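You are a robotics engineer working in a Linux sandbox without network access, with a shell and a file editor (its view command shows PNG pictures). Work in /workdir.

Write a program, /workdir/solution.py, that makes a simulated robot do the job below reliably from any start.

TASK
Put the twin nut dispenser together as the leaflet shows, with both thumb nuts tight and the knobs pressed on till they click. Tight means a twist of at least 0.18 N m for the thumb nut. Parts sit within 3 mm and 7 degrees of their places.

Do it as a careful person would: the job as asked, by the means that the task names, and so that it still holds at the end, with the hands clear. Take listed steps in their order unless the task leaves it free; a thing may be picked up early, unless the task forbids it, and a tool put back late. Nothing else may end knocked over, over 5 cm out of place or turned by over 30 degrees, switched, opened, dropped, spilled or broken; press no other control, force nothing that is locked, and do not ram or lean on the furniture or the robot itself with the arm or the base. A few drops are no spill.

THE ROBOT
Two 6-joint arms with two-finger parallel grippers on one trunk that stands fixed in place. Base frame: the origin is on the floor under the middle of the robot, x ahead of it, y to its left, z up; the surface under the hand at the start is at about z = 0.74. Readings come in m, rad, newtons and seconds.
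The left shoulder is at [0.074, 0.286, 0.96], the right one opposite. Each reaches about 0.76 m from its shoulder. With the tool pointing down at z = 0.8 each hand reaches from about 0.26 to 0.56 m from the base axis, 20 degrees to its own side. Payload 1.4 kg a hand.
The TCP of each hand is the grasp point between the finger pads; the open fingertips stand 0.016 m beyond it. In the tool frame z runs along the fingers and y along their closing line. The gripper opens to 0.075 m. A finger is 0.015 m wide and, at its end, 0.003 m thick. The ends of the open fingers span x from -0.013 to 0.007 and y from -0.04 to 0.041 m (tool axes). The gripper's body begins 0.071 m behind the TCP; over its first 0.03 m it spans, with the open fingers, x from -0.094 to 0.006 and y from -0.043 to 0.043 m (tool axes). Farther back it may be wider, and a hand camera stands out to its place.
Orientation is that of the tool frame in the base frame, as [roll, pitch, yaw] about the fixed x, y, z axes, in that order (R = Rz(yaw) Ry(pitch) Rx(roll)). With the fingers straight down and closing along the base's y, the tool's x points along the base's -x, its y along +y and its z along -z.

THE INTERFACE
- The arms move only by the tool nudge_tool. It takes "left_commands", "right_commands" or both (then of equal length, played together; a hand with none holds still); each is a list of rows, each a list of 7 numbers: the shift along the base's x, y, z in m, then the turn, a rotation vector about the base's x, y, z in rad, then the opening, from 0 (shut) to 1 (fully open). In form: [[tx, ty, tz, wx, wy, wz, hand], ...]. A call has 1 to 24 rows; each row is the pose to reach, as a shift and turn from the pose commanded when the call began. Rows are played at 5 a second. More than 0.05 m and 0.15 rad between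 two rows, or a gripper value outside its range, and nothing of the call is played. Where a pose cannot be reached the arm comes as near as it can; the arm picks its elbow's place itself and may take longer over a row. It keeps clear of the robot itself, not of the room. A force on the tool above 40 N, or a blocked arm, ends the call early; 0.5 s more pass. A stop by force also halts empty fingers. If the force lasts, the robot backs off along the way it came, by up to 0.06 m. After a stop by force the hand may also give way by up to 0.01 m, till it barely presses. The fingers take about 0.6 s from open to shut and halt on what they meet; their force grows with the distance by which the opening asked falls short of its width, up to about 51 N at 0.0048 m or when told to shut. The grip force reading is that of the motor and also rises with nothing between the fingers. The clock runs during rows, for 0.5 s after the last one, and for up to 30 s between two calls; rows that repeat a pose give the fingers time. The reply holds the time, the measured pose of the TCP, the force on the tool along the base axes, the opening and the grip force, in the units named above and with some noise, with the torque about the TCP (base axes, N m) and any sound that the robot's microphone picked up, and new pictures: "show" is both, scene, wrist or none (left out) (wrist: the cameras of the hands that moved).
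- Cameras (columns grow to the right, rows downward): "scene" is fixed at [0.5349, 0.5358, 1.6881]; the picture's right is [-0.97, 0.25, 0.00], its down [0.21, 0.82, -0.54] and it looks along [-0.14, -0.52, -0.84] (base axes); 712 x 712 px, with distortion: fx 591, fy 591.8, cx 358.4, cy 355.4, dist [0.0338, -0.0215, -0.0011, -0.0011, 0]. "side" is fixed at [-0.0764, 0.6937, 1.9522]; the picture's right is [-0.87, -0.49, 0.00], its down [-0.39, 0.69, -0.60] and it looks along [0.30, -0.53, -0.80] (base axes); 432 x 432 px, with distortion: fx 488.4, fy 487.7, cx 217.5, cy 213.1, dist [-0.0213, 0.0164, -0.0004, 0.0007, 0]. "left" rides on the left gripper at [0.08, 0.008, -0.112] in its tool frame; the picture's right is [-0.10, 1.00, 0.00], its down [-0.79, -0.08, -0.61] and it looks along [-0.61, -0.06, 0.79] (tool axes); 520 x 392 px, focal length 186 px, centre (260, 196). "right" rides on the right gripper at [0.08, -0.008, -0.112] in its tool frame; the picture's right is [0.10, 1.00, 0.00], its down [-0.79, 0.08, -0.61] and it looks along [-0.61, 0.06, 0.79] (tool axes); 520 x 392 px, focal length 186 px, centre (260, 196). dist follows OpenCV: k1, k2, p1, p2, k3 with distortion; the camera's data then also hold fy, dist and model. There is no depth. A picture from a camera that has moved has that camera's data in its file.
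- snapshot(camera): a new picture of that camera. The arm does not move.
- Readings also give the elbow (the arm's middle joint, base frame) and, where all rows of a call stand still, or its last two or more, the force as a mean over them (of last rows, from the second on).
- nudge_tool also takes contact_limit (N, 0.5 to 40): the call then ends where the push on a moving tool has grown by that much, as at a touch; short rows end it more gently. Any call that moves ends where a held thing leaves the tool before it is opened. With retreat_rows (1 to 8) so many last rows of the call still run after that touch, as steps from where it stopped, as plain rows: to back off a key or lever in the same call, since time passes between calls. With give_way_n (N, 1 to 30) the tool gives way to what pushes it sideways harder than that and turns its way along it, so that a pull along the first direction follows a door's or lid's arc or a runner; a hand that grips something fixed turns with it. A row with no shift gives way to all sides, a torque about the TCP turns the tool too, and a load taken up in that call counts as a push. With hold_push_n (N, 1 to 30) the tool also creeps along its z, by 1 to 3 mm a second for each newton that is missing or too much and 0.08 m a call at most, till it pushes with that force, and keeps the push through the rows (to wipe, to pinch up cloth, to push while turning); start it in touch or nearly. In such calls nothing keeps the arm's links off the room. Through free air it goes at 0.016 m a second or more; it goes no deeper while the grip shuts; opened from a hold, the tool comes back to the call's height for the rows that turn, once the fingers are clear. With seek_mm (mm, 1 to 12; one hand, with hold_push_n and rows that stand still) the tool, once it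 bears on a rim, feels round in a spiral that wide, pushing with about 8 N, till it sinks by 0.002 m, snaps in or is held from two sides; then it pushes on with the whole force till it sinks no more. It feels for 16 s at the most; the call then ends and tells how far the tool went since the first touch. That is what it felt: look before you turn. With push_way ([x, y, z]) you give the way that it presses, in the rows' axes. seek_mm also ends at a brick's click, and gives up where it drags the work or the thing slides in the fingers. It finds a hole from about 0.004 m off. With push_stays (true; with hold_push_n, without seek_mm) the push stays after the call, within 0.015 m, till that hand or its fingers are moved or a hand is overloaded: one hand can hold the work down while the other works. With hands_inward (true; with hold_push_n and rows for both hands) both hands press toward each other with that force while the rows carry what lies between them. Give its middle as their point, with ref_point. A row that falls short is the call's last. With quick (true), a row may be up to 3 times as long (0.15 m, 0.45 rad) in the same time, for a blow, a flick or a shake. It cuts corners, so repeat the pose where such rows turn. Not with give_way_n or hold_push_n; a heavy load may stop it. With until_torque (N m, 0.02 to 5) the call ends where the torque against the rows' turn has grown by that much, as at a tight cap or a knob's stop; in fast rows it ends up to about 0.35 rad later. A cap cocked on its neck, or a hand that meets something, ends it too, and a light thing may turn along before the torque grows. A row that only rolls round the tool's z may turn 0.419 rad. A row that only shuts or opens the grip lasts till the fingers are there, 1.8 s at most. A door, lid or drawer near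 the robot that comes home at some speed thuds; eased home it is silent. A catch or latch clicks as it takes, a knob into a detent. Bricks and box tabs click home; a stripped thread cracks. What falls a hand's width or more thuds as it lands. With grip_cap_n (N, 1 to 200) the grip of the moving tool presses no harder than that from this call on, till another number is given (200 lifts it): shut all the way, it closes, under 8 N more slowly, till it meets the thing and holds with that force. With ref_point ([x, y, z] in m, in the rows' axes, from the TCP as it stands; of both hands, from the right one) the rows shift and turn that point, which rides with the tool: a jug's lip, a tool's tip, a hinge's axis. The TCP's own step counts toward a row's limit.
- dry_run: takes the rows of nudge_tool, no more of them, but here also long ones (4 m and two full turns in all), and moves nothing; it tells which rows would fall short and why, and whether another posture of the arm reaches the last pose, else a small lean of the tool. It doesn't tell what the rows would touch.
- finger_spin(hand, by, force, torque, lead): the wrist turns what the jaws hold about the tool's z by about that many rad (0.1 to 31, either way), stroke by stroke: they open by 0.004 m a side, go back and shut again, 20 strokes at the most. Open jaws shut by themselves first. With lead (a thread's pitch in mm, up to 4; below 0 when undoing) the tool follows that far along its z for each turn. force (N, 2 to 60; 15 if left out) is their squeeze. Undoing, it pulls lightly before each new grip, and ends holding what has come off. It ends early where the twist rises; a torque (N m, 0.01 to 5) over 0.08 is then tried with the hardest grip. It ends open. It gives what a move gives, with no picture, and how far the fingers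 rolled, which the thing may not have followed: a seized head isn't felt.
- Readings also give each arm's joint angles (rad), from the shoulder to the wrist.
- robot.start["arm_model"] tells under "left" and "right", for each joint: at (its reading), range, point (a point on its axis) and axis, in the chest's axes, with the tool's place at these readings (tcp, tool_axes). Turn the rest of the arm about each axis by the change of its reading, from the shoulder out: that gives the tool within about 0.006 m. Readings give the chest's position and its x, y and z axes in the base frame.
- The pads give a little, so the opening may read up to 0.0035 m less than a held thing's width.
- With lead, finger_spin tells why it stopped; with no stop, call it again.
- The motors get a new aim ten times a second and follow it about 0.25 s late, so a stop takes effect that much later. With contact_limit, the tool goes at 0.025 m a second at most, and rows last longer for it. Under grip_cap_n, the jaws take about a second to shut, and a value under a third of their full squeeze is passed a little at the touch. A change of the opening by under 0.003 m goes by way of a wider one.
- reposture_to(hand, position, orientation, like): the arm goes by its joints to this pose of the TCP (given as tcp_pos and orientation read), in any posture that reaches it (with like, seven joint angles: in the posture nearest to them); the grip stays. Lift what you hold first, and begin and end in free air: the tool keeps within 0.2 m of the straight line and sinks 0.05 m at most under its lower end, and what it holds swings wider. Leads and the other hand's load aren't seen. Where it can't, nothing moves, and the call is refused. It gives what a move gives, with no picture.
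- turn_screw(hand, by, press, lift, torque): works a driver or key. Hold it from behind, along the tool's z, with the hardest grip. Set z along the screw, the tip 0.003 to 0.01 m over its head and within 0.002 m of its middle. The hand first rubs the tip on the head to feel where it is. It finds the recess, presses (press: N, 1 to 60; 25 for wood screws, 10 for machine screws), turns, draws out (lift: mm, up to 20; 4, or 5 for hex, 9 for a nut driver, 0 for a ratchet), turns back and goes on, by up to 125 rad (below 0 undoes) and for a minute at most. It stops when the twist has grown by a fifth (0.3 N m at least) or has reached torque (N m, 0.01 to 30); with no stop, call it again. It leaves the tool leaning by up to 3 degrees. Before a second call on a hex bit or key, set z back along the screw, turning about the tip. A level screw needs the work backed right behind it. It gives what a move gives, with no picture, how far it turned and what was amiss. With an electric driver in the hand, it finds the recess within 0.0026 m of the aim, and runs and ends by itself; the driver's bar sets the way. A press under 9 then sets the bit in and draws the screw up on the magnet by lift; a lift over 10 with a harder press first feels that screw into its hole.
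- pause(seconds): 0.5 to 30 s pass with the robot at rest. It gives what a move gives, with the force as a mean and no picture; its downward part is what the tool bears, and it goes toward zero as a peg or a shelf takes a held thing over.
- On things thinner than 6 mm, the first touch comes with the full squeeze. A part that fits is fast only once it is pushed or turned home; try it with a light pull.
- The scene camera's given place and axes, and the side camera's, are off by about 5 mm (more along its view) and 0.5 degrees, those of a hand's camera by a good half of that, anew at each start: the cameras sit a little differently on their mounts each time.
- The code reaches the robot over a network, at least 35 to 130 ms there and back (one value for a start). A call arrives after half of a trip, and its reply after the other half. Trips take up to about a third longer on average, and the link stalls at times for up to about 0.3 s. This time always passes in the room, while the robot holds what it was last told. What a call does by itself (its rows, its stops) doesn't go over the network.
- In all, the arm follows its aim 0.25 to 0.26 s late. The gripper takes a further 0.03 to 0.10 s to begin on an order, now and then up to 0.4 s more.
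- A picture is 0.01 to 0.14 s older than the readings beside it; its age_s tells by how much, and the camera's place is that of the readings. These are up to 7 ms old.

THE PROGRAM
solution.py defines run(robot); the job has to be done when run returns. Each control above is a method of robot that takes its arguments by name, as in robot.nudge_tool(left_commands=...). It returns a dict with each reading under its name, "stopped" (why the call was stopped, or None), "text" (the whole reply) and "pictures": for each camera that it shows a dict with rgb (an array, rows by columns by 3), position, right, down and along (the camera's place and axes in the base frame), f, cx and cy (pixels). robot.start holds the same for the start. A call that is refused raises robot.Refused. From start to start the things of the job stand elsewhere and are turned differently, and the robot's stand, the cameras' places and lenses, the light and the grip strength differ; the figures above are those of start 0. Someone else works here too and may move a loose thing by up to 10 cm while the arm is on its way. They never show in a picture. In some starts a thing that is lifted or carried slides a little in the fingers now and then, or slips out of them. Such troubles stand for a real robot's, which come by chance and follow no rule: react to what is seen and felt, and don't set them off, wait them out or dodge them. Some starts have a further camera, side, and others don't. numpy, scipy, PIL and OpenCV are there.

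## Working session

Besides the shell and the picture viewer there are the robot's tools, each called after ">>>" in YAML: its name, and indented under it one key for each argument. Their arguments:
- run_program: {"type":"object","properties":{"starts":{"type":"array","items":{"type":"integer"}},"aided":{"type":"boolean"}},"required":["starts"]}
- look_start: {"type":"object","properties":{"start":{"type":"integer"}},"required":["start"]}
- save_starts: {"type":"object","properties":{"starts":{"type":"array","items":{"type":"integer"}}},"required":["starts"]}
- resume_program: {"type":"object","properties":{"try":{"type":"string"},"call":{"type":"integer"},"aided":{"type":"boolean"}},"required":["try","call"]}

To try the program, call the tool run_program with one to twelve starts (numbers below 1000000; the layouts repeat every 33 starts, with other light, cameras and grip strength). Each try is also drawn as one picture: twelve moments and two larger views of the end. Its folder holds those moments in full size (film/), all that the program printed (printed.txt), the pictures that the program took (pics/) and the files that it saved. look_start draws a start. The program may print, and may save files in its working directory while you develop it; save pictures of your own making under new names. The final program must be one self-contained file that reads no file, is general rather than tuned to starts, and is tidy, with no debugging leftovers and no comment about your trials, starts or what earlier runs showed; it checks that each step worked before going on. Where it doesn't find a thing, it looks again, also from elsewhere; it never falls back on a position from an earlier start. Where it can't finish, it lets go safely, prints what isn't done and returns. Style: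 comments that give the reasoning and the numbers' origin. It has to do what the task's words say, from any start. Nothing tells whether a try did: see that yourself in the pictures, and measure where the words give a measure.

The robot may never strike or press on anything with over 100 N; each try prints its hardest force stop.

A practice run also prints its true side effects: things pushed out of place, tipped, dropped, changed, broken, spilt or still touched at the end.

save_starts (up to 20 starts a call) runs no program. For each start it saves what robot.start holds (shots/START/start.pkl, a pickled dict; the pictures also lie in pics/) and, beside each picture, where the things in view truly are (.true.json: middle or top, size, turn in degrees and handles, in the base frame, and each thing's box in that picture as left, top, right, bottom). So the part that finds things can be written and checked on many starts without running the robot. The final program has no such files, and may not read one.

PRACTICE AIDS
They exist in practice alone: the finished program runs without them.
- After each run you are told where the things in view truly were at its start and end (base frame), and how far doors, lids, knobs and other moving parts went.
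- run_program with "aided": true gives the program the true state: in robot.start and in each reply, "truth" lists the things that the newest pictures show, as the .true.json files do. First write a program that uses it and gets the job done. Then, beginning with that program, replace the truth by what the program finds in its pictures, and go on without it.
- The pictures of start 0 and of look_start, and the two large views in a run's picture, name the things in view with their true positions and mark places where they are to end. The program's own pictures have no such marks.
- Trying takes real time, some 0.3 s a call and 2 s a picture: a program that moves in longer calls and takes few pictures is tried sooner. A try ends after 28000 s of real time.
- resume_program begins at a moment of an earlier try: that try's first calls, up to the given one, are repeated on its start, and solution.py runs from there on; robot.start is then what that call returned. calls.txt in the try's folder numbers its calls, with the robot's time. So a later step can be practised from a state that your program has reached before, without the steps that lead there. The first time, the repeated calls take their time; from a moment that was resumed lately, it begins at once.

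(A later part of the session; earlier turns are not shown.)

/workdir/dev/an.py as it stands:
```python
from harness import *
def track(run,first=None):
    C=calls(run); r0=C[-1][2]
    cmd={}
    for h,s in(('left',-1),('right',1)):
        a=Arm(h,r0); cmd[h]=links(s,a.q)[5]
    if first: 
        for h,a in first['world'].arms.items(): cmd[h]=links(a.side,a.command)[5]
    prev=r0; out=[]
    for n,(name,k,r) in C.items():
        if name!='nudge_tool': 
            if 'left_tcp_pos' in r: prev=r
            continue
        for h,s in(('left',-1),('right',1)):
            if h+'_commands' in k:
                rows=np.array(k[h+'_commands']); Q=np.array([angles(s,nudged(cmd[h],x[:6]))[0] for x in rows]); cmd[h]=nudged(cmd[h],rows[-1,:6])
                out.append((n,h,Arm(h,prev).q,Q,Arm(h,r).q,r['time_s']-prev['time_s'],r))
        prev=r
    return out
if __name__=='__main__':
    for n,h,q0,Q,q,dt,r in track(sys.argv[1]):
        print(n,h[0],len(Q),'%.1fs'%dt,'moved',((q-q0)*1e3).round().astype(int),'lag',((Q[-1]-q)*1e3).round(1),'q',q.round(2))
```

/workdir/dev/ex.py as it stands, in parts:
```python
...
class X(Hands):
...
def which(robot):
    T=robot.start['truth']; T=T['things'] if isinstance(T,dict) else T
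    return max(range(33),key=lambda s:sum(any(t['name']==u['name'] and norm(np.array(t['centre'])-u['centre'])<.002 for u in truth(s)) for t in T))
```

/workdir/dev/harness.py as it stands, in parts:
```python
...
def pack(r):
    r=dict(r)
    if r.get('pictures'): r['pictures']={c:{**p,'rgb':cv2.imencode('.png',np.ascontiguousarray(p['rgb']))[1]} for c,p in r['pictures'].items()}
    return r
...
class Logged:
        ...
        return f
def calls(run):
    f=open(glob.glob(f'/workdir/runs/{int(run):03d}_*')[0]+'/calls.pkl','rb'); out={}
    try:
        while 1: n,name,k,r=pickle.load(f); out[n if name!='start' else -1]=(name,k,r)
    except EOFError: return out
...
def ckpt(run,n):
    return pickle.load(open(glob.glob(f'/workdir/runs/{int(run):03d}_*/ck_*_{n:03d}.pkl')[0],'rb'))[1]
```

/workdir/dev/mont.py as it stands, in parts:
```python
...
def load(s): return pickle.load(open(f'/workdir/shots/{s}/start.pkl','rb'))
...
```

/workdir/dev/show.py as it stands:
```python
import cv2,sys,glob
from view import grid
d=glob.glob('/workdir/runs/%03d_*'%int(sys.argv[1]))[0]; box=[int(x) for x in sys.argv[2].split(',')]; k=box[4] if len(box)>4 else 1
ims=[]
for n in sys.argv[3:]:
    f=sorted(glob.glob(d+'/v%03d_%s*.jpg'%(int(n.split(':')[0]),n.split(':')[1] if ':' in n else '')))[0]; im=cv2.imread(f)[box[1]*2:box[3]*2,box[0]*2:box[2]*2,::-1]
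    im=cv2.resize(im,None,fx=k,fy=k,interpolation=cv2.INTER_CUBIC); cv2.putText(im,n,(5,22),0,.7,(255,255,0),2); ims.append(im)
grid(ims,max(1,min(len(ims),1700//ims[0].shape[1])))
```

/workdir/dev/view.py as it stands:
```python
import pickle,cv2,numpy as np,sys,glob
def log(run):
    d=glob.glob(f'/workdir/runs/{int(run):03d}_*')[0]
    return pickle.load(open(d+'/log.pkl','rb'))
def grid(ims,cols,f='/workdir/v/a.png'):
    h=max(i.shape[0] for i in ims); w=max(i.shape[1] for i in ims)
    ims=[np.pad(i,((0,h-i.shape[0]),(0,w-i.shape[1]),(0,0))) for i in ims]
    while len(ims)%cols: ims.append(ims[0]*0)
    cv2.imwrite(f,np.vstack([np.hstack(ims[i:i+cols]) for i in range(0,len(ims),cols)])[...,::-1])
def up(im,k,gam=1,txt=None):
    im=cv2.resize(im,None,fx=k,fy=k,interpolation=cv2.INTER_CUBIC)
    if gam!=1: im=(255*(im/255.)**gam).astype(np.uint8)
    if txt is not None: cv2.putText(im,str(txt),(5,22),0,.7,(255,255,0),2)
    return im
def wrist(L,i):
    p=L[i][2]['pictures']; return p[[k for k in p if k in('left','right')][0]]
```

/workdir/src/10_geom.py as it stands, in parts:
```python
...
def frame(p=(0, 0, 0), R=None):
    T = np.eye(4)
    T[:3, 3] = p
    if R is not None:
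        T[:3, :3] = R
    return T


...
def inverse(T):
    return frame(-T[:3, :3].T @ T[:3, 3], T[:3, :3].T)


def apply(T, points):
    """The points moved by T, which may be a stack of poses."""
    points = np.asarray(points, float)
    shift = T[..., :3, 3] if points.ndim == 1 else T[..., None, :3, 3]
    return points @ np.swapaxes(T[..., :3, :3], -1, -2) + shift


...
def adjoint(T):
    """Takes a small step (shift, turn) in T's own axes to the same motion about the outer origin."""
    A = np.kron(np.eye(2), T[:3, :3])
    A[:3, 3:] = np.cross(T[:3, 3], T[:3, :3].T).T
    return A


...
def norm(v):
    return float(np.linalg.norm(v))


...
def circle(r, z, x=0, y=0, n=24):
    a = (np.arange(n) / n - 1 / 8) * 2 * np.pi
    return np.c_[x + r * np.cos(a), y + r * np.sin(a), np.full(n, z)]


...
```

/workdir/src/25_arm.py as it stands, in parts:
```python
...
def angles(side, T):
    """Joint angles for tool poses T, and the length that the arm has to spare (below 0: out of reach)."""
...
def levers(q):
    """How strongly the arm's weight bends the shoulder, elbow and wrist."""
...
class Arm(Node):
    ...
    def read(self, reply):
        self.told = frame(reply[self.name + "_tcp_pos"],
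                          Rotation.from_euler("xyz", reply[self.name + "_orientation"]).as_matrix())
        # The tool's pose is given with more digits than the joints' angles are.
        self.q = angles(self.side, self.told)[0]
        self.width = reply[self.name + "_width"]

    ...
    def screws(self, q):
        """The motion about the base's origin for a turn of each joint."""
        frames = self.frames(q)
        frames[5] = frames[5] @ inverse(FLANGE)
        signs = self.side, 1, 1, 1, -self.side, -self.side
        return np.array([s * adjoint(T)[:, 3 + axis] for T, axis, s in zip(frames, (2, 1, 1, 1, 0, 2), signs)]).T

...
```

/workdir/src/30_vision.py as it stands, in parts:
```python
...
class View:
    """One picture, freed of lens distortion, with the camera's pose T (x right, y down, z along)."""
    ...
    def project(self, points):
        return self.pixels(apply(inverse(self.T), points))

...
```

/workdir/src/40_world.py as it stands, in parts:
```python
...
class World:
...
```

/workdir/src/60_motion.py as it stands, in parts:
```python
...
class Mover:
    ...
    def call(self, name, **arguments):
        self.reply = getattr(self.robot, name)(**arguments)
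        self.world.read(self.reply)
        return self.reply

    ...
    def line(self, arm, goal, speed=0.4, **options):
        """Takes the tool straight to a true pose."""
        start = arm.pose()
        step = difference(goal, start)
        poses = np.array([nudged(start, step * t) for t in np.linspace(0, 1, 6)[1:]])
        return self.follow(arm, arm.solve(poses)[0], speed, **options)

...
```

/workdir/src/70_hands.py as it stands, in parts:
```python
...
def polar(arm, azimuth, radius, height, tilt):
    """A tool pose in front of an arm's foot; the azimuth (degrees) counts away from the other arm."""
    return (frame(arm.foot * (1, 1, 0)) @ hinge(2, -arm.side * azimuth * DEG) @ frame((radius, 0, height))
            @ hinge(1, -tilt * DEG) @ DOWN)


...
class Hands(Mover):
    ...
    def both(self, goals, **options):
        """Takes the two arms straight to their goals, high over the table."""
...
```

```bash
cd /workdir/dev; python - <<'E'
s=open('harness.py').read()
s=s.replace("""def calls(run):
    f=open(glob.glob(f'/workdir/runs/{int(run):03d}_*')[0]+'/calls.pkl','rb'); out={}""","""def folder(run):
    a,_,b=str(run).partition('_'); return glob.glob(f'/workdir/runs/{int(a):03d}_'+(f'start{b}' if b else '*'))[0]
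def calls(run):
    f=open(folder(run)+'/calls.pkl','rb'); out={}""")
s=s.replace("""glob.glob(f'/workdir/runs/{int(run):03d}_*/ck_*_{n:03d}.pkl')""","""glob.glob(folder(run)+f'/ck_*_{n:03d}.pkl')""")
open('harness.py','w').write(s)
s=open('an.py').read()
s=s.replace("""r['time_s']-prev['time_s'],r))""","""r['time_s']-prev['time_s'],r,c0))
                if r['stopped']: cmd[h]=Arm(h,r).told""").replace("rows=np.array(k[h+'_commands']);","c0=angles(s,cmd[h])[0]; rows=np.array(k[h+'_commands']);")
s=s.replace("for n,h,q0,Q,q,dt,r in","for n,h,q0,Q,q,dt,r,c0 in")
open('an.py','w').write(s)
s=open('show.py').read()
s=s.replace("import cv2,sys,glob","from harness import *").replace("d=glob.glob('/workdir/runs/%03d_*'%int(sys.argv[1]))[0]","d=folder(sys.argv[1])")
open('show.py','w').write(s)
E
cat > lag.py <<'E'
from an import *
import matplotlib; matplotlib.use('Agg'); import matplotlib.pyplot as plt
E
python lag.py 2>&1 | tail -1
cat > plot.py <<'E'
import cv2,numpy as np
def panel(sets,title,W=330,H=250,xl=None,yl=None):
    im=np.full((H,W,3),255,np.uint8); A=np.vstack([np.c_[x,y] for x,y,c in sets if len(x)])
    lo,hi=A.min(0),A.max(0)
    if xl: lo[0],hi[0]=xl
    if yl: lo[1],hi[1]=yl
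    f=lambda x,y:(int(25+(x-lo[0])/(hi[0]-lo[0]+1e-9)*(W-35)),int(H-20-(y-lo[1])/(hi[1]-lo[1]+1e-9)*(H-40)))
    st=10**np.floor(np.log10((hi[1]-lo[1])/2+1e-9))
    for y in np.arange(np.ceil(lo[1]/st)*st,hi[1],st): cv2.line(im,f(lo[0],y),f(hi[0],y),(225,225,225) if abs(y)>1e-9 else (120,120,120)); cv2.putText(im,'%g'%round(y,6),(0,f(0,y)[1]+3),0,.3,(0,0,0))
    for x,y,c in sets:
        for a,b in zip(x,y): cv2.circle(im,f(a,b),2,c,-1)
    cv2.putText(im,title,(25,13),0,.45,(0,0,0)); cv2.putText(im,'%.2f'%lo[0],(20,H-4),0,.35,(0,0,0)); cv2.putText(im,'%.2f'%hi[0],(W-40,H-4),0,.35,(0,0,0)); return im
E
cat > lag.py <<'E'
from an import *
from plot import panel
ims=[]
for run in ('20_3','20_9','20_24'):
    D=[x for x in track(run) if x[1]=='left' and not x[6]['stopped']]
    for j in range(6):
        S={}
        for n,h,q0,Q,q,dt,r,c0 in D:
            mv=q[j]-q0[j]; P=np.r_[c0[j],Q[:,j]]; d=np.diff(P); d=d[abs(d)>1e-4]
            if abs(mv)<.004 or not len(d): continue
            if np.sign(d[-1])!=np.sign(mv) or abs(d[-1])<.002: continue
            big=abs(mv)>.15; load=r['left_grasp_force']>5
            c=(255,0,0) if big else (0,150,0) if load else (0,0,255)
            x=levers(q)[j] if j in(1,2,3) else q[j]
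            S.setdefault(c,[]).append((x,(Q[-1,j]-q[j])*1e3))
        ims.append(panel([(*np.array(v).T,c) for c,v in S.items()],f'{run} j{j}',280,300,yl=(-50,50)))
grid(ims,6)
E
python lag.py
```

```text
ModuleNotFoundError: No module named 'matplotlib'
```

View /workdir/v/a.png

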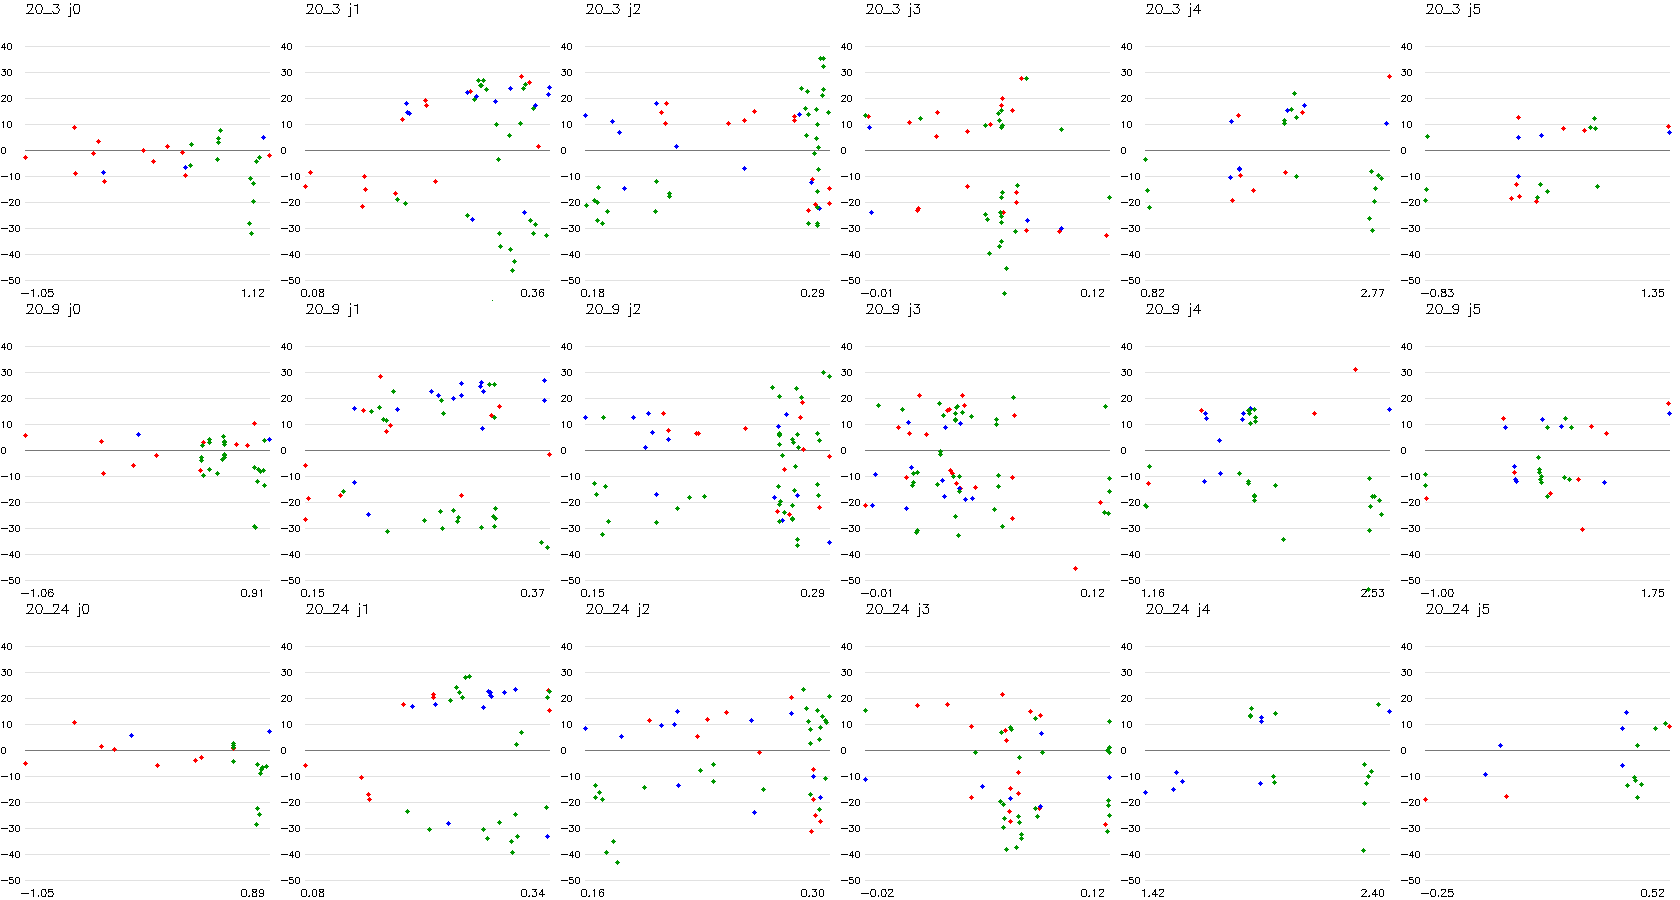

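```bash
cd /workdir/dev; cat > lag2.py <<'E'
from an import *
run,a,b=sys.argv[1],int(sys.argv[2]),int(sys.argv[3])
for n,h,q0,Q,q,dt,r,c0 in track(run):
    if a<=n<=b: print('%3d %s %2d'%(n,h[0],len(Q)),' | '.join('%4.0f %4.0f >%4.0f'%((Q[-1,j]-c0[j])*1e3,(q[j]-q0[j])*1e3,(Q[-1,j]-q[j])*1e3) for j in range(6)))
E
echo "dcmd dq >lag"; python lag2.py 20_2 28 60; python lag2.py 20_2 100 108
```

```text
dcmd dq >lag
 28 l 15  153  154 >  10 |  401  377 >  15 |  631  605 >  14 | -1114 -1079 > -23 | -555 -545 > -13 | -1026 -1021 > -11
 29 l  4    4    6 >   7 |  102  103 >  14 |   63   62 >  15 | -173 -166 > -30 |  -11   -9 > -15 |    4   -8 >   2
 30 l  1    0    1 >   6 |    0    3 >  10 |    0    4 >  10 |    0  -19 > -11 |    0   -3 > -12 |    0    2 >  -0
 31 l  4   -4   -3 >   5 | -115  -85 > -20 |  -75  -43 > -22 |  166  139 >  16 |   12    0 >  -0 |   -0    0 >  -1
 32 l 18 1047 1061 >  -9 |  581  548 >  14 | -1134 -1146 > -10 |  286  301 >   1 |  885  876 >   9 | 1502 1494 >   7
 33 l  2  -10  -12 >  -6 |  -38   -0 > -24 |   82   50 >  22 |  -90  -55 > -34 |   22   17 >  14 |    7    6 >   8
 35 l  8    9    3 >   1 |   54    6 >  23 |   96   99 >  20 | -117 -122 > -29 |   -8   -1 >   7 |   -7   -1 >   2
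 36 l  1    0    1 >  -0 |    0   -1 >  24 |    0   -3 >  23 |    0    3 > -33 |    0   -1 >   7 |    0   -1 >   3
 37 l  6    2    1 >   1 |  -77  -30 > -23 | -166 -116 > -27 |  204  151 >  20 |   -5    2 >   0 |   -4    2 >  -2
 38 l 11 -262 -267 >   7 | -396 -434 >  15 | 1183 1153 >   3 | -767 -736 > -11 | -153 -149 >  -4 | -198 -192 >  -8
 39 l  3   -5   -3 >   5 |  114  114 >  16 |   -9    1 >  -7 | -122 -115 > -18 |    3   -1 >   0 |   -9   -9 >  -9
 40 l  1    0    1 >   3 |    0    1 >  15 |    0    1 >  -8 |    0  -10 >  -8 |    0   -1 >   1 |    0   -2 >  -7
 41 l  4   -2    2 >  -0 | -136  -98 > -23 |  -49  -38 > -18 |  160  134 >  18 |    1    1 >   1 |    6    0 >  -1
 42 l 13  260  260 >   0 |  472  433 >  15 | -1226 -1235 >  -9 |  825  835 >   8 |  140  132 >   9 |  208  199 >   8
 43 l  1    2    1 >   1 |  -43   -0 > -27 |   85   55 >  21 |  -84  -35 > -41 |   16    8 >  17 |    8    5 >  11
 44 l  1    1    0 >   2 |   -3   -0 > -30 |    3    3 >  22 |   -5  -21 > -26 |    2    4 >  15 |    2    4 >   9
 46 l 10   10    4 >   7 |   63    4 >  28 |  129  143 >   8 | -158 -173 > -11 |   -8    3 >   4 |   -9    0 >  -0
 47 l  1    0   -1 >   8 |    0   -0 >  28 |    0   -2 >  11 |    0    2 > -13 |    0    2 >   2 |    0    1 >  -2
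 48 l  6   -6   -1 >   3 |  -82  -32 > -22 | -166 -131 > -25 |  194  165 >  15 |    1   -2 >   6 |    2   -2 >   2
 49 l 13 -128 -121 >  -4 | -235 -236 > -20 |  946  907 >  15 |   34   50 >  -1 | -343 -326 > -12 | -522 -510 > -10
 50 l  4    8    3 >   1 |  143  103 >  19 |   33   40 >   7 | -163 -150 > -14 |   -0   -2 > -10 |   15    1 >   4
 51 l  1    0   -0 >   1 |    0   -1 >  20 |    0    0 >   7 |    0   -6 >  -8 |    0   -5 >  -5 |    0   -1 >   4
 52 l  4    1    1 >   1 | -132  -92 > -20 |  -54  -30 > -17 |  128  106 >  14 |    7    0 >   2 |   -4    0 >  -0
 53 l 23  412  411 >   2 |  280  249 >  12 |  235  214 >   3 | -2007 -1979 > -14 |  861  851 >  12 | -109 -104 >  -6
 54 l  2  -34  -29 >  -3 |   55   49 >  17 |  -73  -55 > -15 |  -84  -77 > -21 |  -44  -26 >  -6 |  -61  -53 > -13
 55 l  1   16    5 >   7 |    3    6 >  15 |   29    5 >  10 |   -5  -14 > -12 |   27    5 >  15 |   -2   -6 >  -8
 56 l  1  -15   -4 >  -4 |  -38   -3 > -21 |  -14   -1 >  -3 |   31    1 >  18 |  -12    4 >  -1 |   20    1 >  10
 57 l  1    7    1 >   2 |   17    1 >  -5 |   14    4 >   7 |    3    6 >  15 |  -12   -7 >  -5 |  -11    1 >  -2
 58 l  1    1    0 >   3 |    1   -2 >  -2 |  -26   -3 > -16 |  -31    0 > -17 |   24    4 >  15 |    1   -1 >  -0
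 60 l  5  -27  -12 > -13 |   53   28 >  24 |  -40  -34 > -21 |  -29  -19 > -26 |  -40  -11 > -14 |  -32  -20 > -13
100 l  1   -7   -1 >   3 |  -28   -1 >   7 |   40    1 >  19 |    2    1 >  18 |  -22   -1 > -16 |  -12   -1 >   3
102 l  1   -1   -2 >   4 |   32    2 >  37 |  -44   -2 > -24 |    6   -0 >  24 |  -14   -6 > -24 |   -1   -1 >   2
103 l  1   -2    0 >   3 |    2   -1 >  39 |   -0    1 > -25 |    4   -1 >  29 |   -5   -2 > -26 |   -1   -0 >   1
104 l  1    0   -0 >   3 |    0    0 >  39 |   -0   -1 > -24 |    4    2 >  31 |   -4   -2 > -28 |   -0   -3 >   4
105 l  1   -0   -0 >   3 |    0    7 >  32 |   -0  -13 > -12 |    3   10 >  25 |   -3   -5 > -25 |   12   -0 >  16
106 l  1   -0    0 >   2 |  -57   -8 > -17 |   37   10 >  16 |  -43   -8 > -10 |   17    5 > -13 |   -0    2 >  14
108 l  6    8    2 >   8 |   24  -17 >  25 |   77   68 >  24 |  -71 -118 >  37 |    1   24 > -37 |  -11  -12 >  15
```

```bash
cd /workdir; cat > solution.py <<'E'
import sys; sys.path.insert(0,'/workdir/dev')
from ex import *
def run(robot):
    st=which(robot); robot=Logged(robot); j=X(robot,World(robot.start)); L,R=A=list(j.world.arms.values())
    j.both([polar(L,-20,.5,.95,30),polar(R,-10,.42,.95,20)])
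    def go(d,n=1,hold=0):
        rows={}
        for a in A:
            c=[a.command+d*(k+1)/n for k in range(n)]; c+=c[-1:]*hold; rows[a.name+'_commands']=j.rows(a,c,OPEN).tolist(); a.command=c[-1]
        j.call('nudge_tool',**rows)
    D=np.array([1,1,1,-1,1,1.])*1e-3
    if st==0:
        for s,n in (1,2),(-1,2),(1,8),(-1,8):
            go(s*D*80,n)
            for k in range(4): go(0*D)
            go(0*D,1,12)
    if st==2:
        go(D*60,4)
        for k in range(14): go(D*3)
        for k in range(26): go(-D*4)
    if st==3:
        go(D*60,4)
        for k in range(14): go(D*10)
        for k in range(20): go(-D*10)
    if st==9:
        go(D*60,4)
        for s in (1,1,1,-1,-1,-1,1,1,-1,-1,1,-1,1,-1,1,-1): go(s*D*60,3,2)
E
```

```text
(no output)
```

>>> run_program:
  starts: [0,2,3,9]
  aided: true

```text
start 0: the program ran to its end; ended at 35 s after 25 calls; force stops 0; side effects: none; picture: runs/021_start0/film.png
truly, at the start (base frame, m): dispenser stand middle [0.503, -0.05, 0.795], turned -90.0 degrees; bridge plate middle [0.352, 0.053, 0.745], turned -76.0 degrees; catch cup middle [0.571, 0.201, 0.761], turned 22.0 degrees; wheel housing middle [0.323, 0.237, 0.771], turned -164.0 degrees; paddle wheel middle [0.468, 0.261, 0.758], turned -100.0 degrees; hopper middle [0.578, 0.295, 0.794], turned 157.0 degrees; red hopper lid middle [0.43, 0.375, 0.754], turned 30.0 degrees; red price ticket middle [0.574, -0.439, 0.769], turned -95.0 degrees; catch cup middle [0.272, -0.442, 0.761], turned -170.0 degrees; wheel housing middle [0.458, -0.24, 0.771], turned 22.0 degrees; paddle wheel middle [0.485, -0.34, 0.758], turned -117.0 degrees; hopper middle [0.421, -0.564, 0.794], turned 69.0 degrees; green hopper lid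 middle [0.396, -0.452, 0.754], turned 27.0 degrees; green price ticket middle [0.581, -0.353, 0.769], turned -95.0 degrees; thumb nut middle [0.343, 0.319, 0.748], turned -62.0 degrees; wheel knob middle [0.605, 0.097, 0.749], turned 66.0 degrees
truly, at the end (base frame, m): dispenser stand middle [0.503, -0.05, 0.795], turned -90.0 degrees; bridge plate middle [0.352, 0.053, 0.745], turned -76.0 degrees; catch cup middle [0.571, 0.201, 0.761], turned 22.0 degrees; wheel housing middle [0.323, 0.237, 0.771], turned -164.0 degrees; paddle wheel middle [0.468, 0.261, 0.758], turned -100.0 degrees; hopper middle [0.578, 0.295, 0.794], turned 157.0 degrees; red hopper lid middle [0.43, 0.375, 0.754], turned 30.0 degrees; red price ticket middle [0.574, -0.439, 0.769], turned -95.0 degrees; catch cup middle [0.272, -0.442, 0.761], turned -170.0 degrees; wheel housing middle [0.458, -0.24, 0.771], turned 22.0 degrees; paddle wheel middle [0.485, -0.34, 0.758], turned -117.0 degrees; hopper middle [0.421, -0.564, 0.794], turned 69.0 degrees; green hopper lid middle [0.396, -0.452, 0.754], turned 27.0 degrees; green price ticket middle [0.581, -0.353, 0.769], turned -95.0 degrees; thumb nut middle [0.343, 0.319, 0.748], turned -62.0 degrees; wheel knob middle [0.605, 0.097, 0.749], turned 66.0 degrees

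start 2: the program ran to its end; ended at 37 s after 42 calls; force stops 0; side effects: none; picture: runs/021_start2/film.png
truly, at the start (base frame, m): dispenser stand middle [0.527, -0.013, 0.795], turned -91.0 degrees; bridge plate middle [0.408, 0.004, 0.745], turned -84.0 degrees; catch cup middle [0.441, 0.298, 0.761], turned -168.0 degrees; wheel housing middle [0.362, 0.382, 0.771], turned -127.0 degrees; paddle wheel middle [0.411, 0.205, 0.758], turned -90.0 degrees; hopper middle [0.655, 0.329, 0.794], turned 118.0 degrees; red hopper lid middle [0.577, 0.2, 0.754], turned -166.0 degrees; red price ticket middle [0.629, -0.37, 0.769], turned -84.0 degrees; catch cup middle [0.556, -0.529, 0.761], turned 25.0 degrees; wheel housing middle [0.515, -0.22, 0.771], turned 160.0 degrees; paddle wheel middle [0.368, -0.249, 0.758], turned -79.0 degrees; hopper middle [0.416, -0.407, 0.794], turned 4.0 degrees; green hopper lid middle [0.354, -0.515, 0.754], turned 166.0 degrees; green price ticket middle [0.62, -0.284, 0.769], turned -84.0 degrees; thumb nut middle [0.309, 0.042, 0.748], turned 31.0 degrees; wheel knob middle [0.294, 0.188, 0.749], turned -89.0 degrees
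truly, at the end (base frame, m): dispenser stand middle [0.527, -0.013, 0.795], turned -91.0 degrees; bridge plate middle [0.408, 0.004, 0.745], turned -84.0 degrees; catch cup middle [0.441, 0.298, 0.761], turned -168.0 degrees; wheel housing middle [0.362, 0.382, 0.771], turned -127.0 degrees; paddle wheel middle [0.411, 0.205, 0.758], turned -90.0 degrees; hopper middle [0.655, 0.329, 0.794], turned 118.0 degrees; red hopper lid middle [0.577, 0.2, 0.754], turned -166.0 degrees; red price ticket middle [0.629, -0.37, 0.769], turned -84.0 degrees; catch cup middle [0.556, -0.529, 0.761], turned 25.0 degrees; wheel housing middle [0.515, -0.22, 0.771], turned 160.0 degrees; paddle wheel middle [0.368, -0.249, 0.758], turned -79.0 degrees; hopper middle [0.416, -0.407, 0.794], turned 4.0 degrees; green hopper lid middle [0.354, -0.515, 0.754], turned 166.0 degrees; green price ticket middle [0.62, -0.284, 0.769], turned -84.0 degrees; thumb nut middle [0.309, 0.042, 0.748], turned 31.0 degrees; wheel knob middle [0.294, 0.188, 0.749], turned -89.0 degrees

start 3: the program ran to its end; ended at 34 s after 36 calls; force stops 0; side effects: none; picture: runs/021_start3/film.png
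truly, at the start (base frame, m): dispenser stand middle [0.49, -0.037, 0.795], turned -83.0 degrees; bridge plate middle [0.364, -0.022, 0.745], turned -91.0 degrees; catch cup middle [0.527, 0.223, 0.761], turned 146.0 degrees; wheel housing middle [0.375, 0.284, 0.771], turned 157.0 degrees; paddle wheel middle [0.397, 0.182, 0.758], turned -100.0 degrees; hopper middle [0.634, 0.257, 0.794], turned -55.0 degrees; red hopper lid middle [0.515, 0.458, 0.754], turned -165.0 degrees; red price ticket middle [0.652, -0.397, 0.769], turned -90.0 degrees; catch cup middle [0.351, -0.365, 0.761], turned -166.0 degrees; wheel housing middle [0.427, -0.237, 0.771], turned 104.0 degrees; paddle wheel middle [0.521, -0.351, 0.758], turned -91.0 degrees; hopper middle [0.551, -0.509, 0.794], turned -19.0 degrees; green hopper lid middle [0.424, -0.489, 0.754], turned -38.0 degrees; green price ticket middle [0.652, -0.311, 0.769], turned -90.0 degrees; thumb nut middle [0.603, -0.074, 0.748], turned 6.0 degrees; wheel knob middle [0.418, 0.447, 0.749], turned -53.0 degrees
truly, at the end (base frame, m): dispenser stand middle [0.49, -0.037, 0.795], turned -83.0 degrees; bridge plate middle [0.364, -0.022, 0.745], turned -91.0 degrees; catch cup middle [0.527, 0.223, 0.761], turned 146.0 degrees; wheel housing middle [0.375, 0.284, 0.771], turned 157.0 degrees; paddle wheel middle [0.397, 0.182, 0.758], turned -100.0 degrees; hopper middle [0.634, 0.257, 0.794], turned -55.0 degrees; red hopper lid middle [0.515, 0.458, 0.754], turned -165.0 degrees; red price ticket middle [0.652, -0.397, 0.769], turned -90.0 degrees; catch cup middle [0.351, -0.365, 0.761], turned -166.0 degrees; wheel housing middle [0.427, -0.237, 0.771], turned 104.0 degrees; paddle wheel middle [0.521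, -0.351, 0.758], turned -91.0 degrees; hopper middle [0.551, -0.509, 0.794], turned -19.0 degrees; green hopper lid middle [0.424, -0.489, 0.754], turned -38.0 degrees; green price ticket middle [0.652, -0.311, 0.769], turned -90.0 degrees; thumb nut middle [0.603, -0.074, 0.748], turned 6.0 degrees; wheel knob middle [0.418, 0.447, 0.749], turned -53.0 degrees

start 9: the program ran to its end; ended at 31 s after 18 calls; force stops 0; side effects: none; picture: runs/021_start9/film.png
truly, at the start (base frame, m): dispenser stand middle [0.465, 0.039, 0.795], turned -85.0 degrees; bridge plate middle [0.311, 0.102, 0.745], turned -81.0 degrees; catch cup middle [0.446, 0.387, 0.761], turned 88.0 degrees; wheel housing middle [0.575, 0.447, 0.771], turned 12.0 degrees; paddle wheel middle [0.345, 0.347, 0.758], turned -92.0 degrees; hopper middle [0.539, 0.302, 0.794], turned 120.0 degrees; red hopper lid middle [0.393, 0.515, 0.754], turned -6.0 degrees; red price ticket middle [0.629, -0.316, 0.769], turned -69.0 degrees; catch cup middle [0.258, -0.22, 0.761], turned 164.0 degrees; wheel housing middle [0.34, -0.358, 0.771], turned -140.0 degrees; paddle wheel middle [0.42, -0.255, 0.758], turned -96.0 degrees; hopper middle [0.518, -0.428, 0.794], turned -55.0 degrees; green hopper lid middle [0.311, -0.112, 0.754], turned -70.0 degrees; green price ticket middle [0.598, -0.236, 0.769], turned -69.0 degrees; thumb nut middle [0.266, 0.345, 0.748], turned -47.0 degrees; wheel knob middle [0.451, 0.279, 0.749], turned 30.0 degrees
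truly, at the end (base frame, m): dispenser stand middle [0.465, 0.039, 0.795], turned -85.0 degrees; bridge plate middle [0.311, 0.102, 0.745], turned -81.0 degrees; catch cup middle [0.446, 0.387, 0.761], turned 88.0 degrees; wheel housing middle [0.575, 0.447, 0.771], turned 12.0 degrees; paddle wheel middle [0.345, 0.347, 0.758], turned -92.0 degrees; hopper middle [0.539, 0.302, 0.794], turned 120.0 degrees; red hopper lid middle [0.393, 0.515, 0.754], turned -6.0 degrees; red price ticket middle [0.629, -0.316, 0.769], turned -69.0 degrees; catch cup middle [0.258, -0.22, 0.761], turned 164.0 degrees; wheel housing middle [0.34, -0.358, 0.771], turned -140.0 degrees; paddle wheel middle [0.42, -0.255, 0.758], turned -96.0 degrees; hopper middle [0.518, -0.428, 0.794], turned -55.0 degrees; green hopper lid middle [0.311, -0.112, 0.754], turned -70.0 degrees; green price ticket middle [0.598, -0.236, 0.769], turned -69.0 degrees; thumb nut middle [0.266, 0.345, 0.748], turned -47.0 degrees; wheel knob middle [0.451, 0.279, 0.749], turned 30.0 degrees
```

```bash
cd /workdir/dev; cat > lag3.py <<'E'
from an import *
from plot import panel
ims=[]
for run in ('21_0','21_2','21_3','21_9'):
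    T=track(run)[2:]
    for j in range(6):
        sets=[]
        for h,c in(('left',(255,0,0)),('right',(0,0,255))):
            v=np.array([(r['time_s'],(Q[-1,j]-q[j])*1e3) for n,hh,q0,Q,q,dt,r,c0 in T if hh==h]); sets.append((*v.T,c))
        ims.append(panel(sets,f'{run} j{j}',290,270,yl=(-40,40)))
grid(ims,6)
E
python lag3.py
```

```text
(no output)
```

View /workdir/v/a.png

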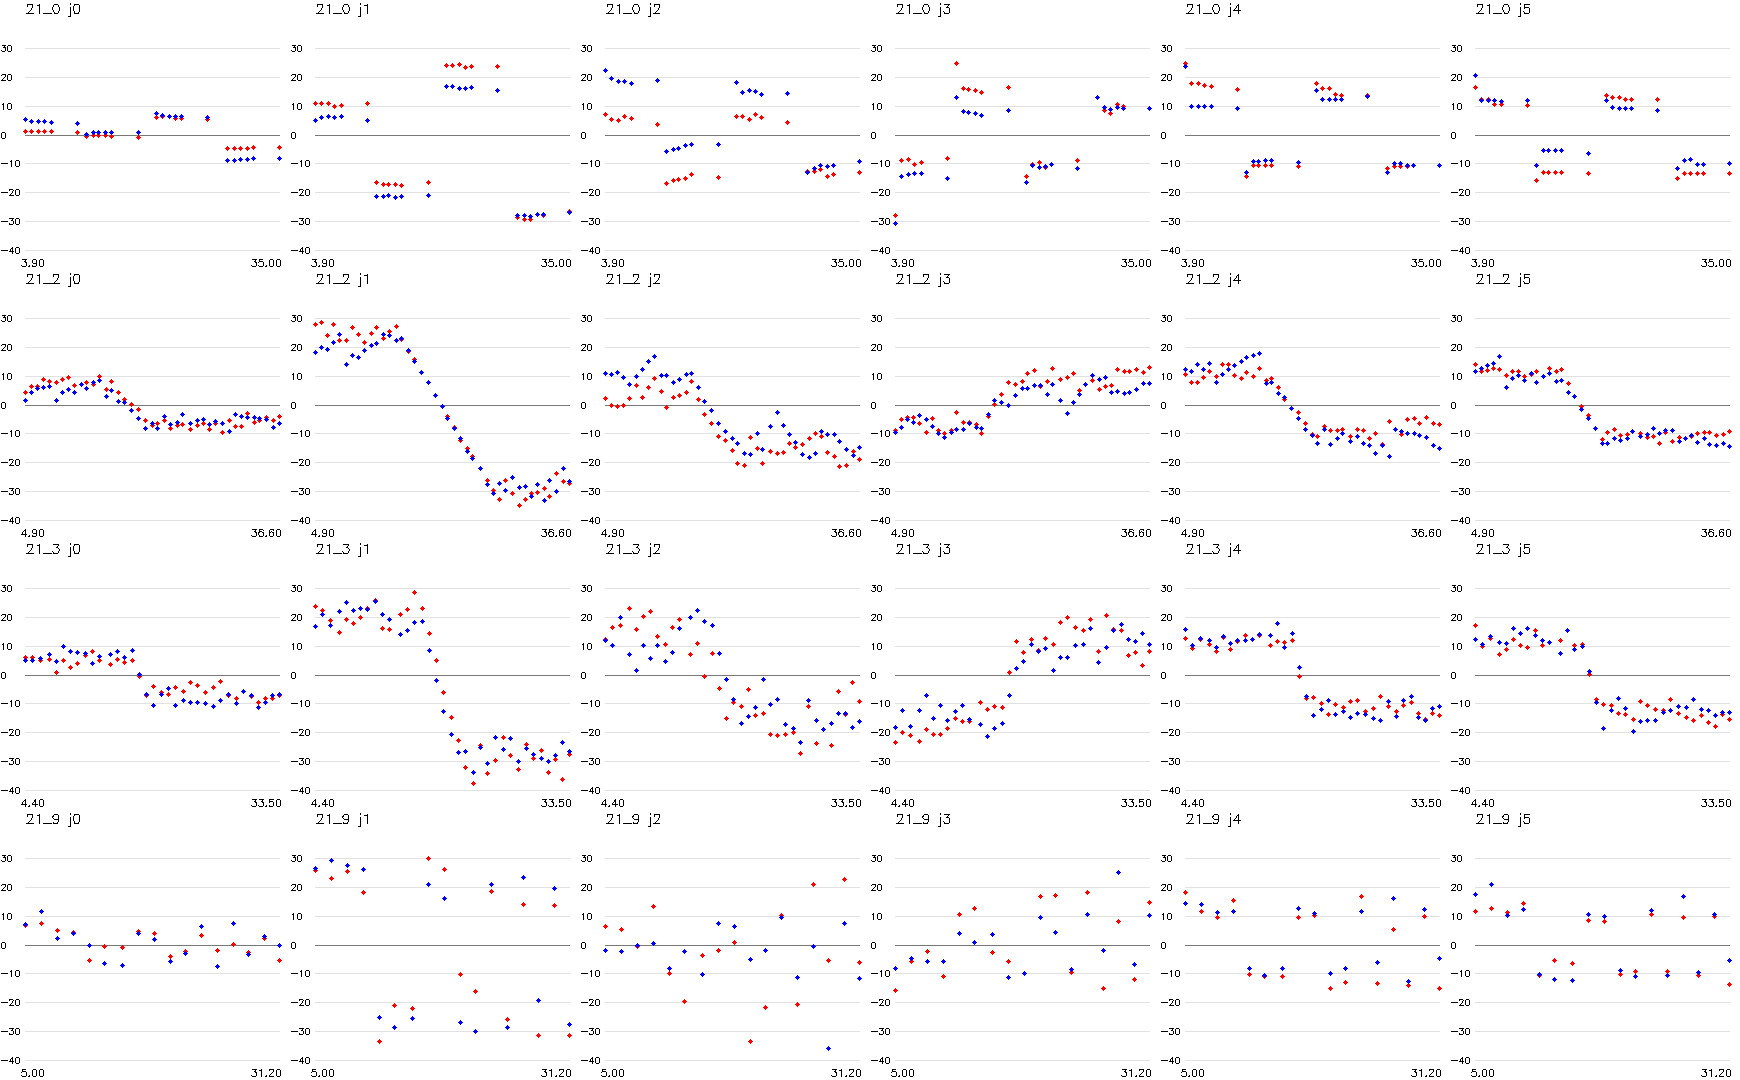

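```bash
cd /workdir/dev; cat > kp.py <<'E'
from an import *
X=[];Y=[]
for run in ('20_2','20_3','20_9','20_24'):
    for n,h,q0,Q,q,dt,r,c0 in track(run):
        if h!='left' or abs(q-q0).max()>.05: continue
        a=Arm(h,r); S=adjoint(frame(-a.told[:3,3]))@a.screws(q)
        Y.append(S.T@np.r_[r[h+'_wrist_force'],r[h+'_moment']]); X.append(Q[-1]-q)
X,Y=np.array(X),np.array(Y)
for j in range(6):
    p=np.polyfit(X[:,j],Y[:,j],1); print(j,p,np.std(np.polyval(p,X[:,j])-Y[:,j]),np.corrcoef(X[:,j],Y[:,j])[0,1])
E
python kp.py
cat > looks.py <<'E'
from harness import *
BY={k.name:k for k in vars(core).values() if isinstance(k,Kind)}
def looks(run):
    C=calls(run); f=open(folder(run)+'/looks.pkl','rb')
    try:
        while 1:
            n,cam,T,arms,bodies=pickle.load(f)
            r=C[n if n in C else -1][2]
            if cam in r.get('pictures',{}): yield dict(run=run,n=n,cam=cam,T=T,arms=arms,bodies=bodies,pic=r['pictures'][cam],truth=r.get('truth'))
    except EOFError: return
def picture(L): return {**L['pic'],'rgb':cv2.imdecode(L['pic']['rgb'],1)}
def crop(L,name,pose,size=330,gam=.6,pad=1.1):
    v=View(picture(L)); v.T=L['T']; k=BY[name]; P=v.project(apply(pose,k.mesh.points)); c=(P.min(0)+P.max(0))/2; h=(P.max(0)-P.min(0)).max()/2*pad+3; s=size/2/h
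    M=np.array([[s,0,size/2-s*c[0]],[0,s,size/2-s*c[1]]]); im=cv2.warpAffine(v.rgb,M,(size,size),flags=cv2.INTER_CUBIC); im=(255*(im/255.)**gam).astype(np.uint8)
    cv2.putText(im,'%s:%d'%(L['run'],L['n']),(3,14),0,.5,(255,255,0),1); return im,v,M
if __name__=='__main__':
    name=sys.argv[1]; N=int(sys.argv[2]); c=[]
    for run in sys.argv[3:]:
        for L in looks(run):
            for nm,pose,slot,sup in L['bodies']:
                if nm==name and sup and sup>.45:
                    l=apply(inverse(L['T']),apply(pose,BY[nm].middle))
                    if l[2]>.03 and abs(l[0]/l[2])<.7 and abs(l[1]/l[2])<.6: c.append((norm(l),L,pose,apply(inverse(pose),L['T'][:3,3])))
    c.sort(key=lambda x:x[0]); out=[]
    for x in c:
        if all(norm(x[3]-y[3])>.035 for y in out) and len(out)<N: out.append(x)
    grid([crop(L,name,pose,420)[0] for d,L,pose,_ in out],4)
E
python looks.py housing 8 20_0 20_2 20_3 20_9 20_24; cp ../v/a.png ../v/b.png; python looks.py hopper 8 20_0 20_2 20_3 20_9 20_24
```

```text
0 [-49.165   0.021] 0.3307834689240877 -0.7763250142784699
1 [-20.021   0.008] 0.918305803305293 -0.42695632924285504
2 [-49.35   -0.107] 0.600253894414404 -0.8314953409750752
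3 [7.572 0.086] 0.6722941441130333 0.1826262372230607
4 [-7.285  0.017] 0.14997846951961183 -0.573512477981895
5 [-2.99  -0.022] 0.08222354400405536 -0.29892572271765044
```

View /workdir/v/b.png

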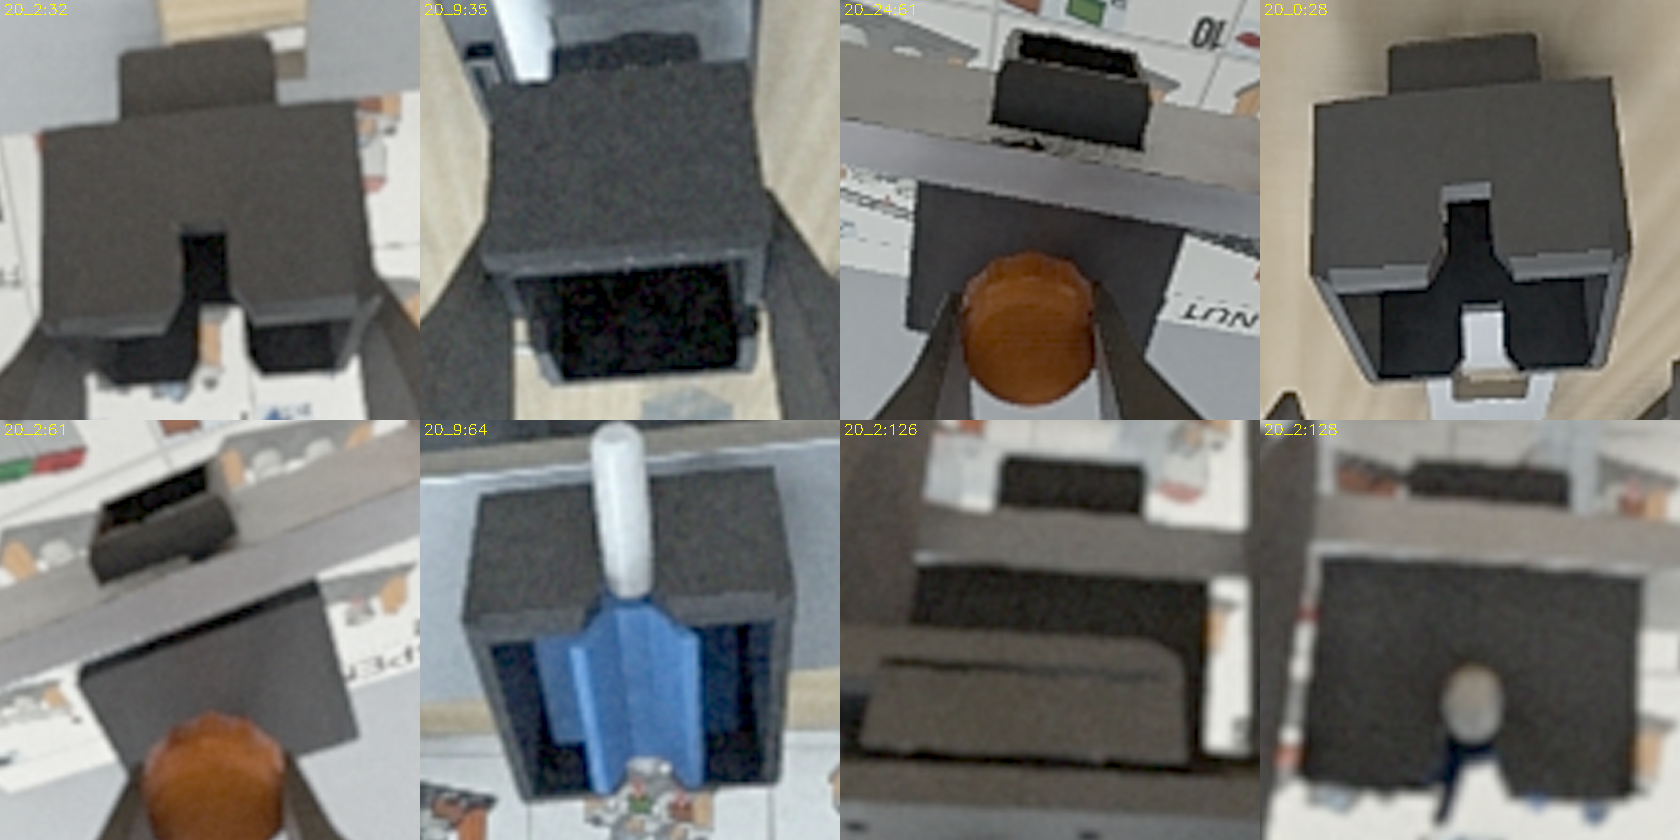

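View /workdir/v/a.png

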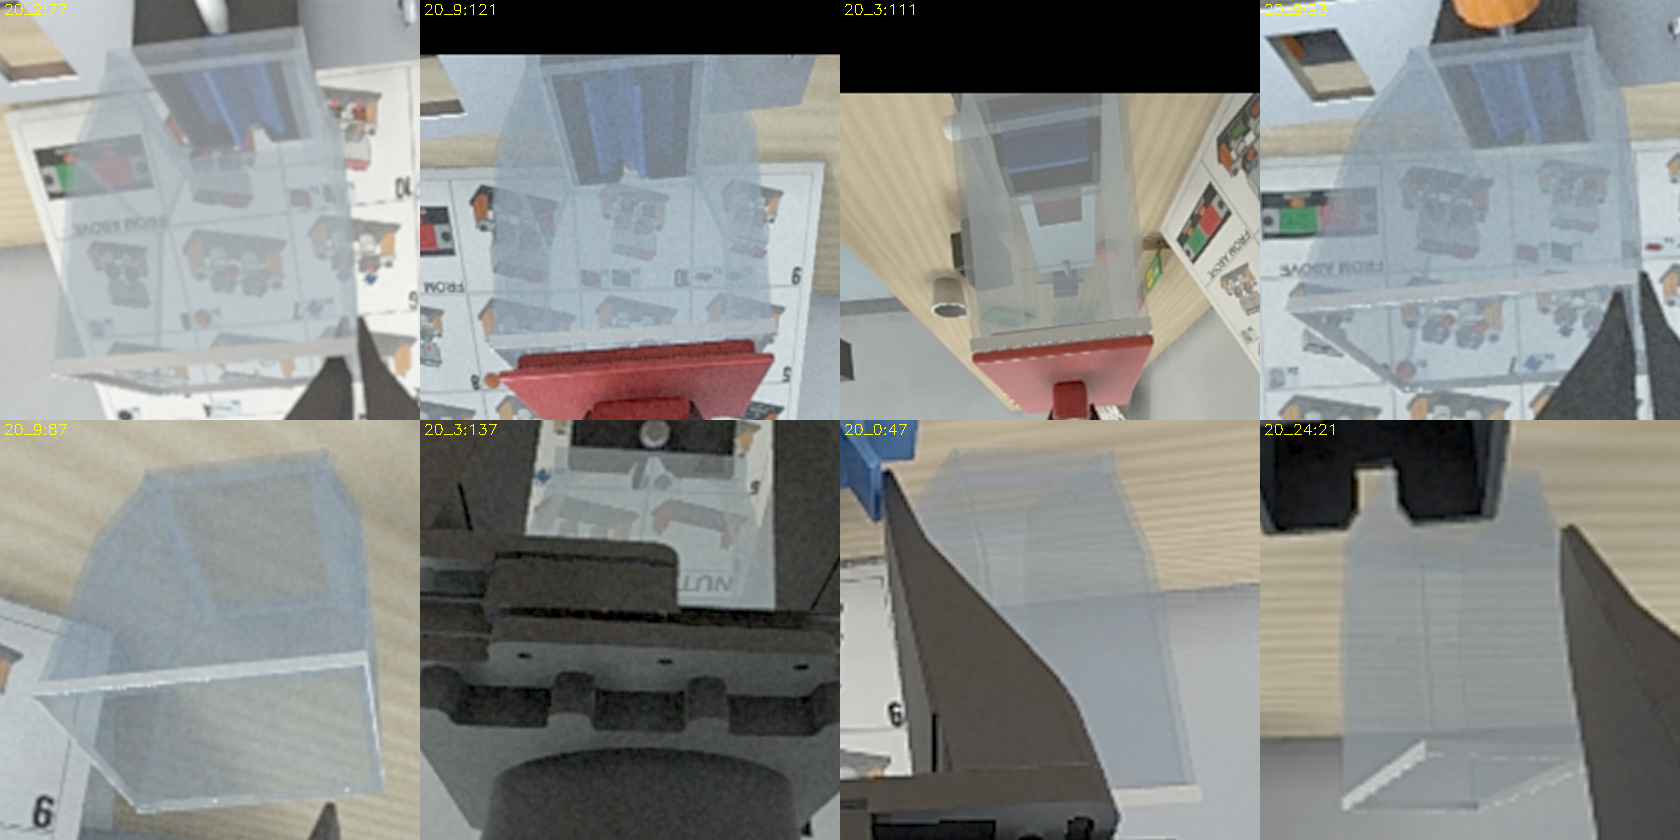

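```bash
cd /workdir/dev; R="20_0 20_2 20_3 20_9 20_24 20_10"; python - <<E
import subprocess,cv2,numpy as np
def g(n,k,R):
    subprocess.run(['python','looks.py',n,str(k),*R.split()]); return cv2.imread('../v/a.png')
R="$R"
cv2.imwrite('../v/b.png',np.vstack([g('paddle wheel',4,R),g('knob',8,R)]))
cv2.imwrite('../v/a.png',np.vstack([g('red lid',4,R),g('red ticket',4,R),g('bridge plate',4,R)]))
E
```

```text
(no output)
```

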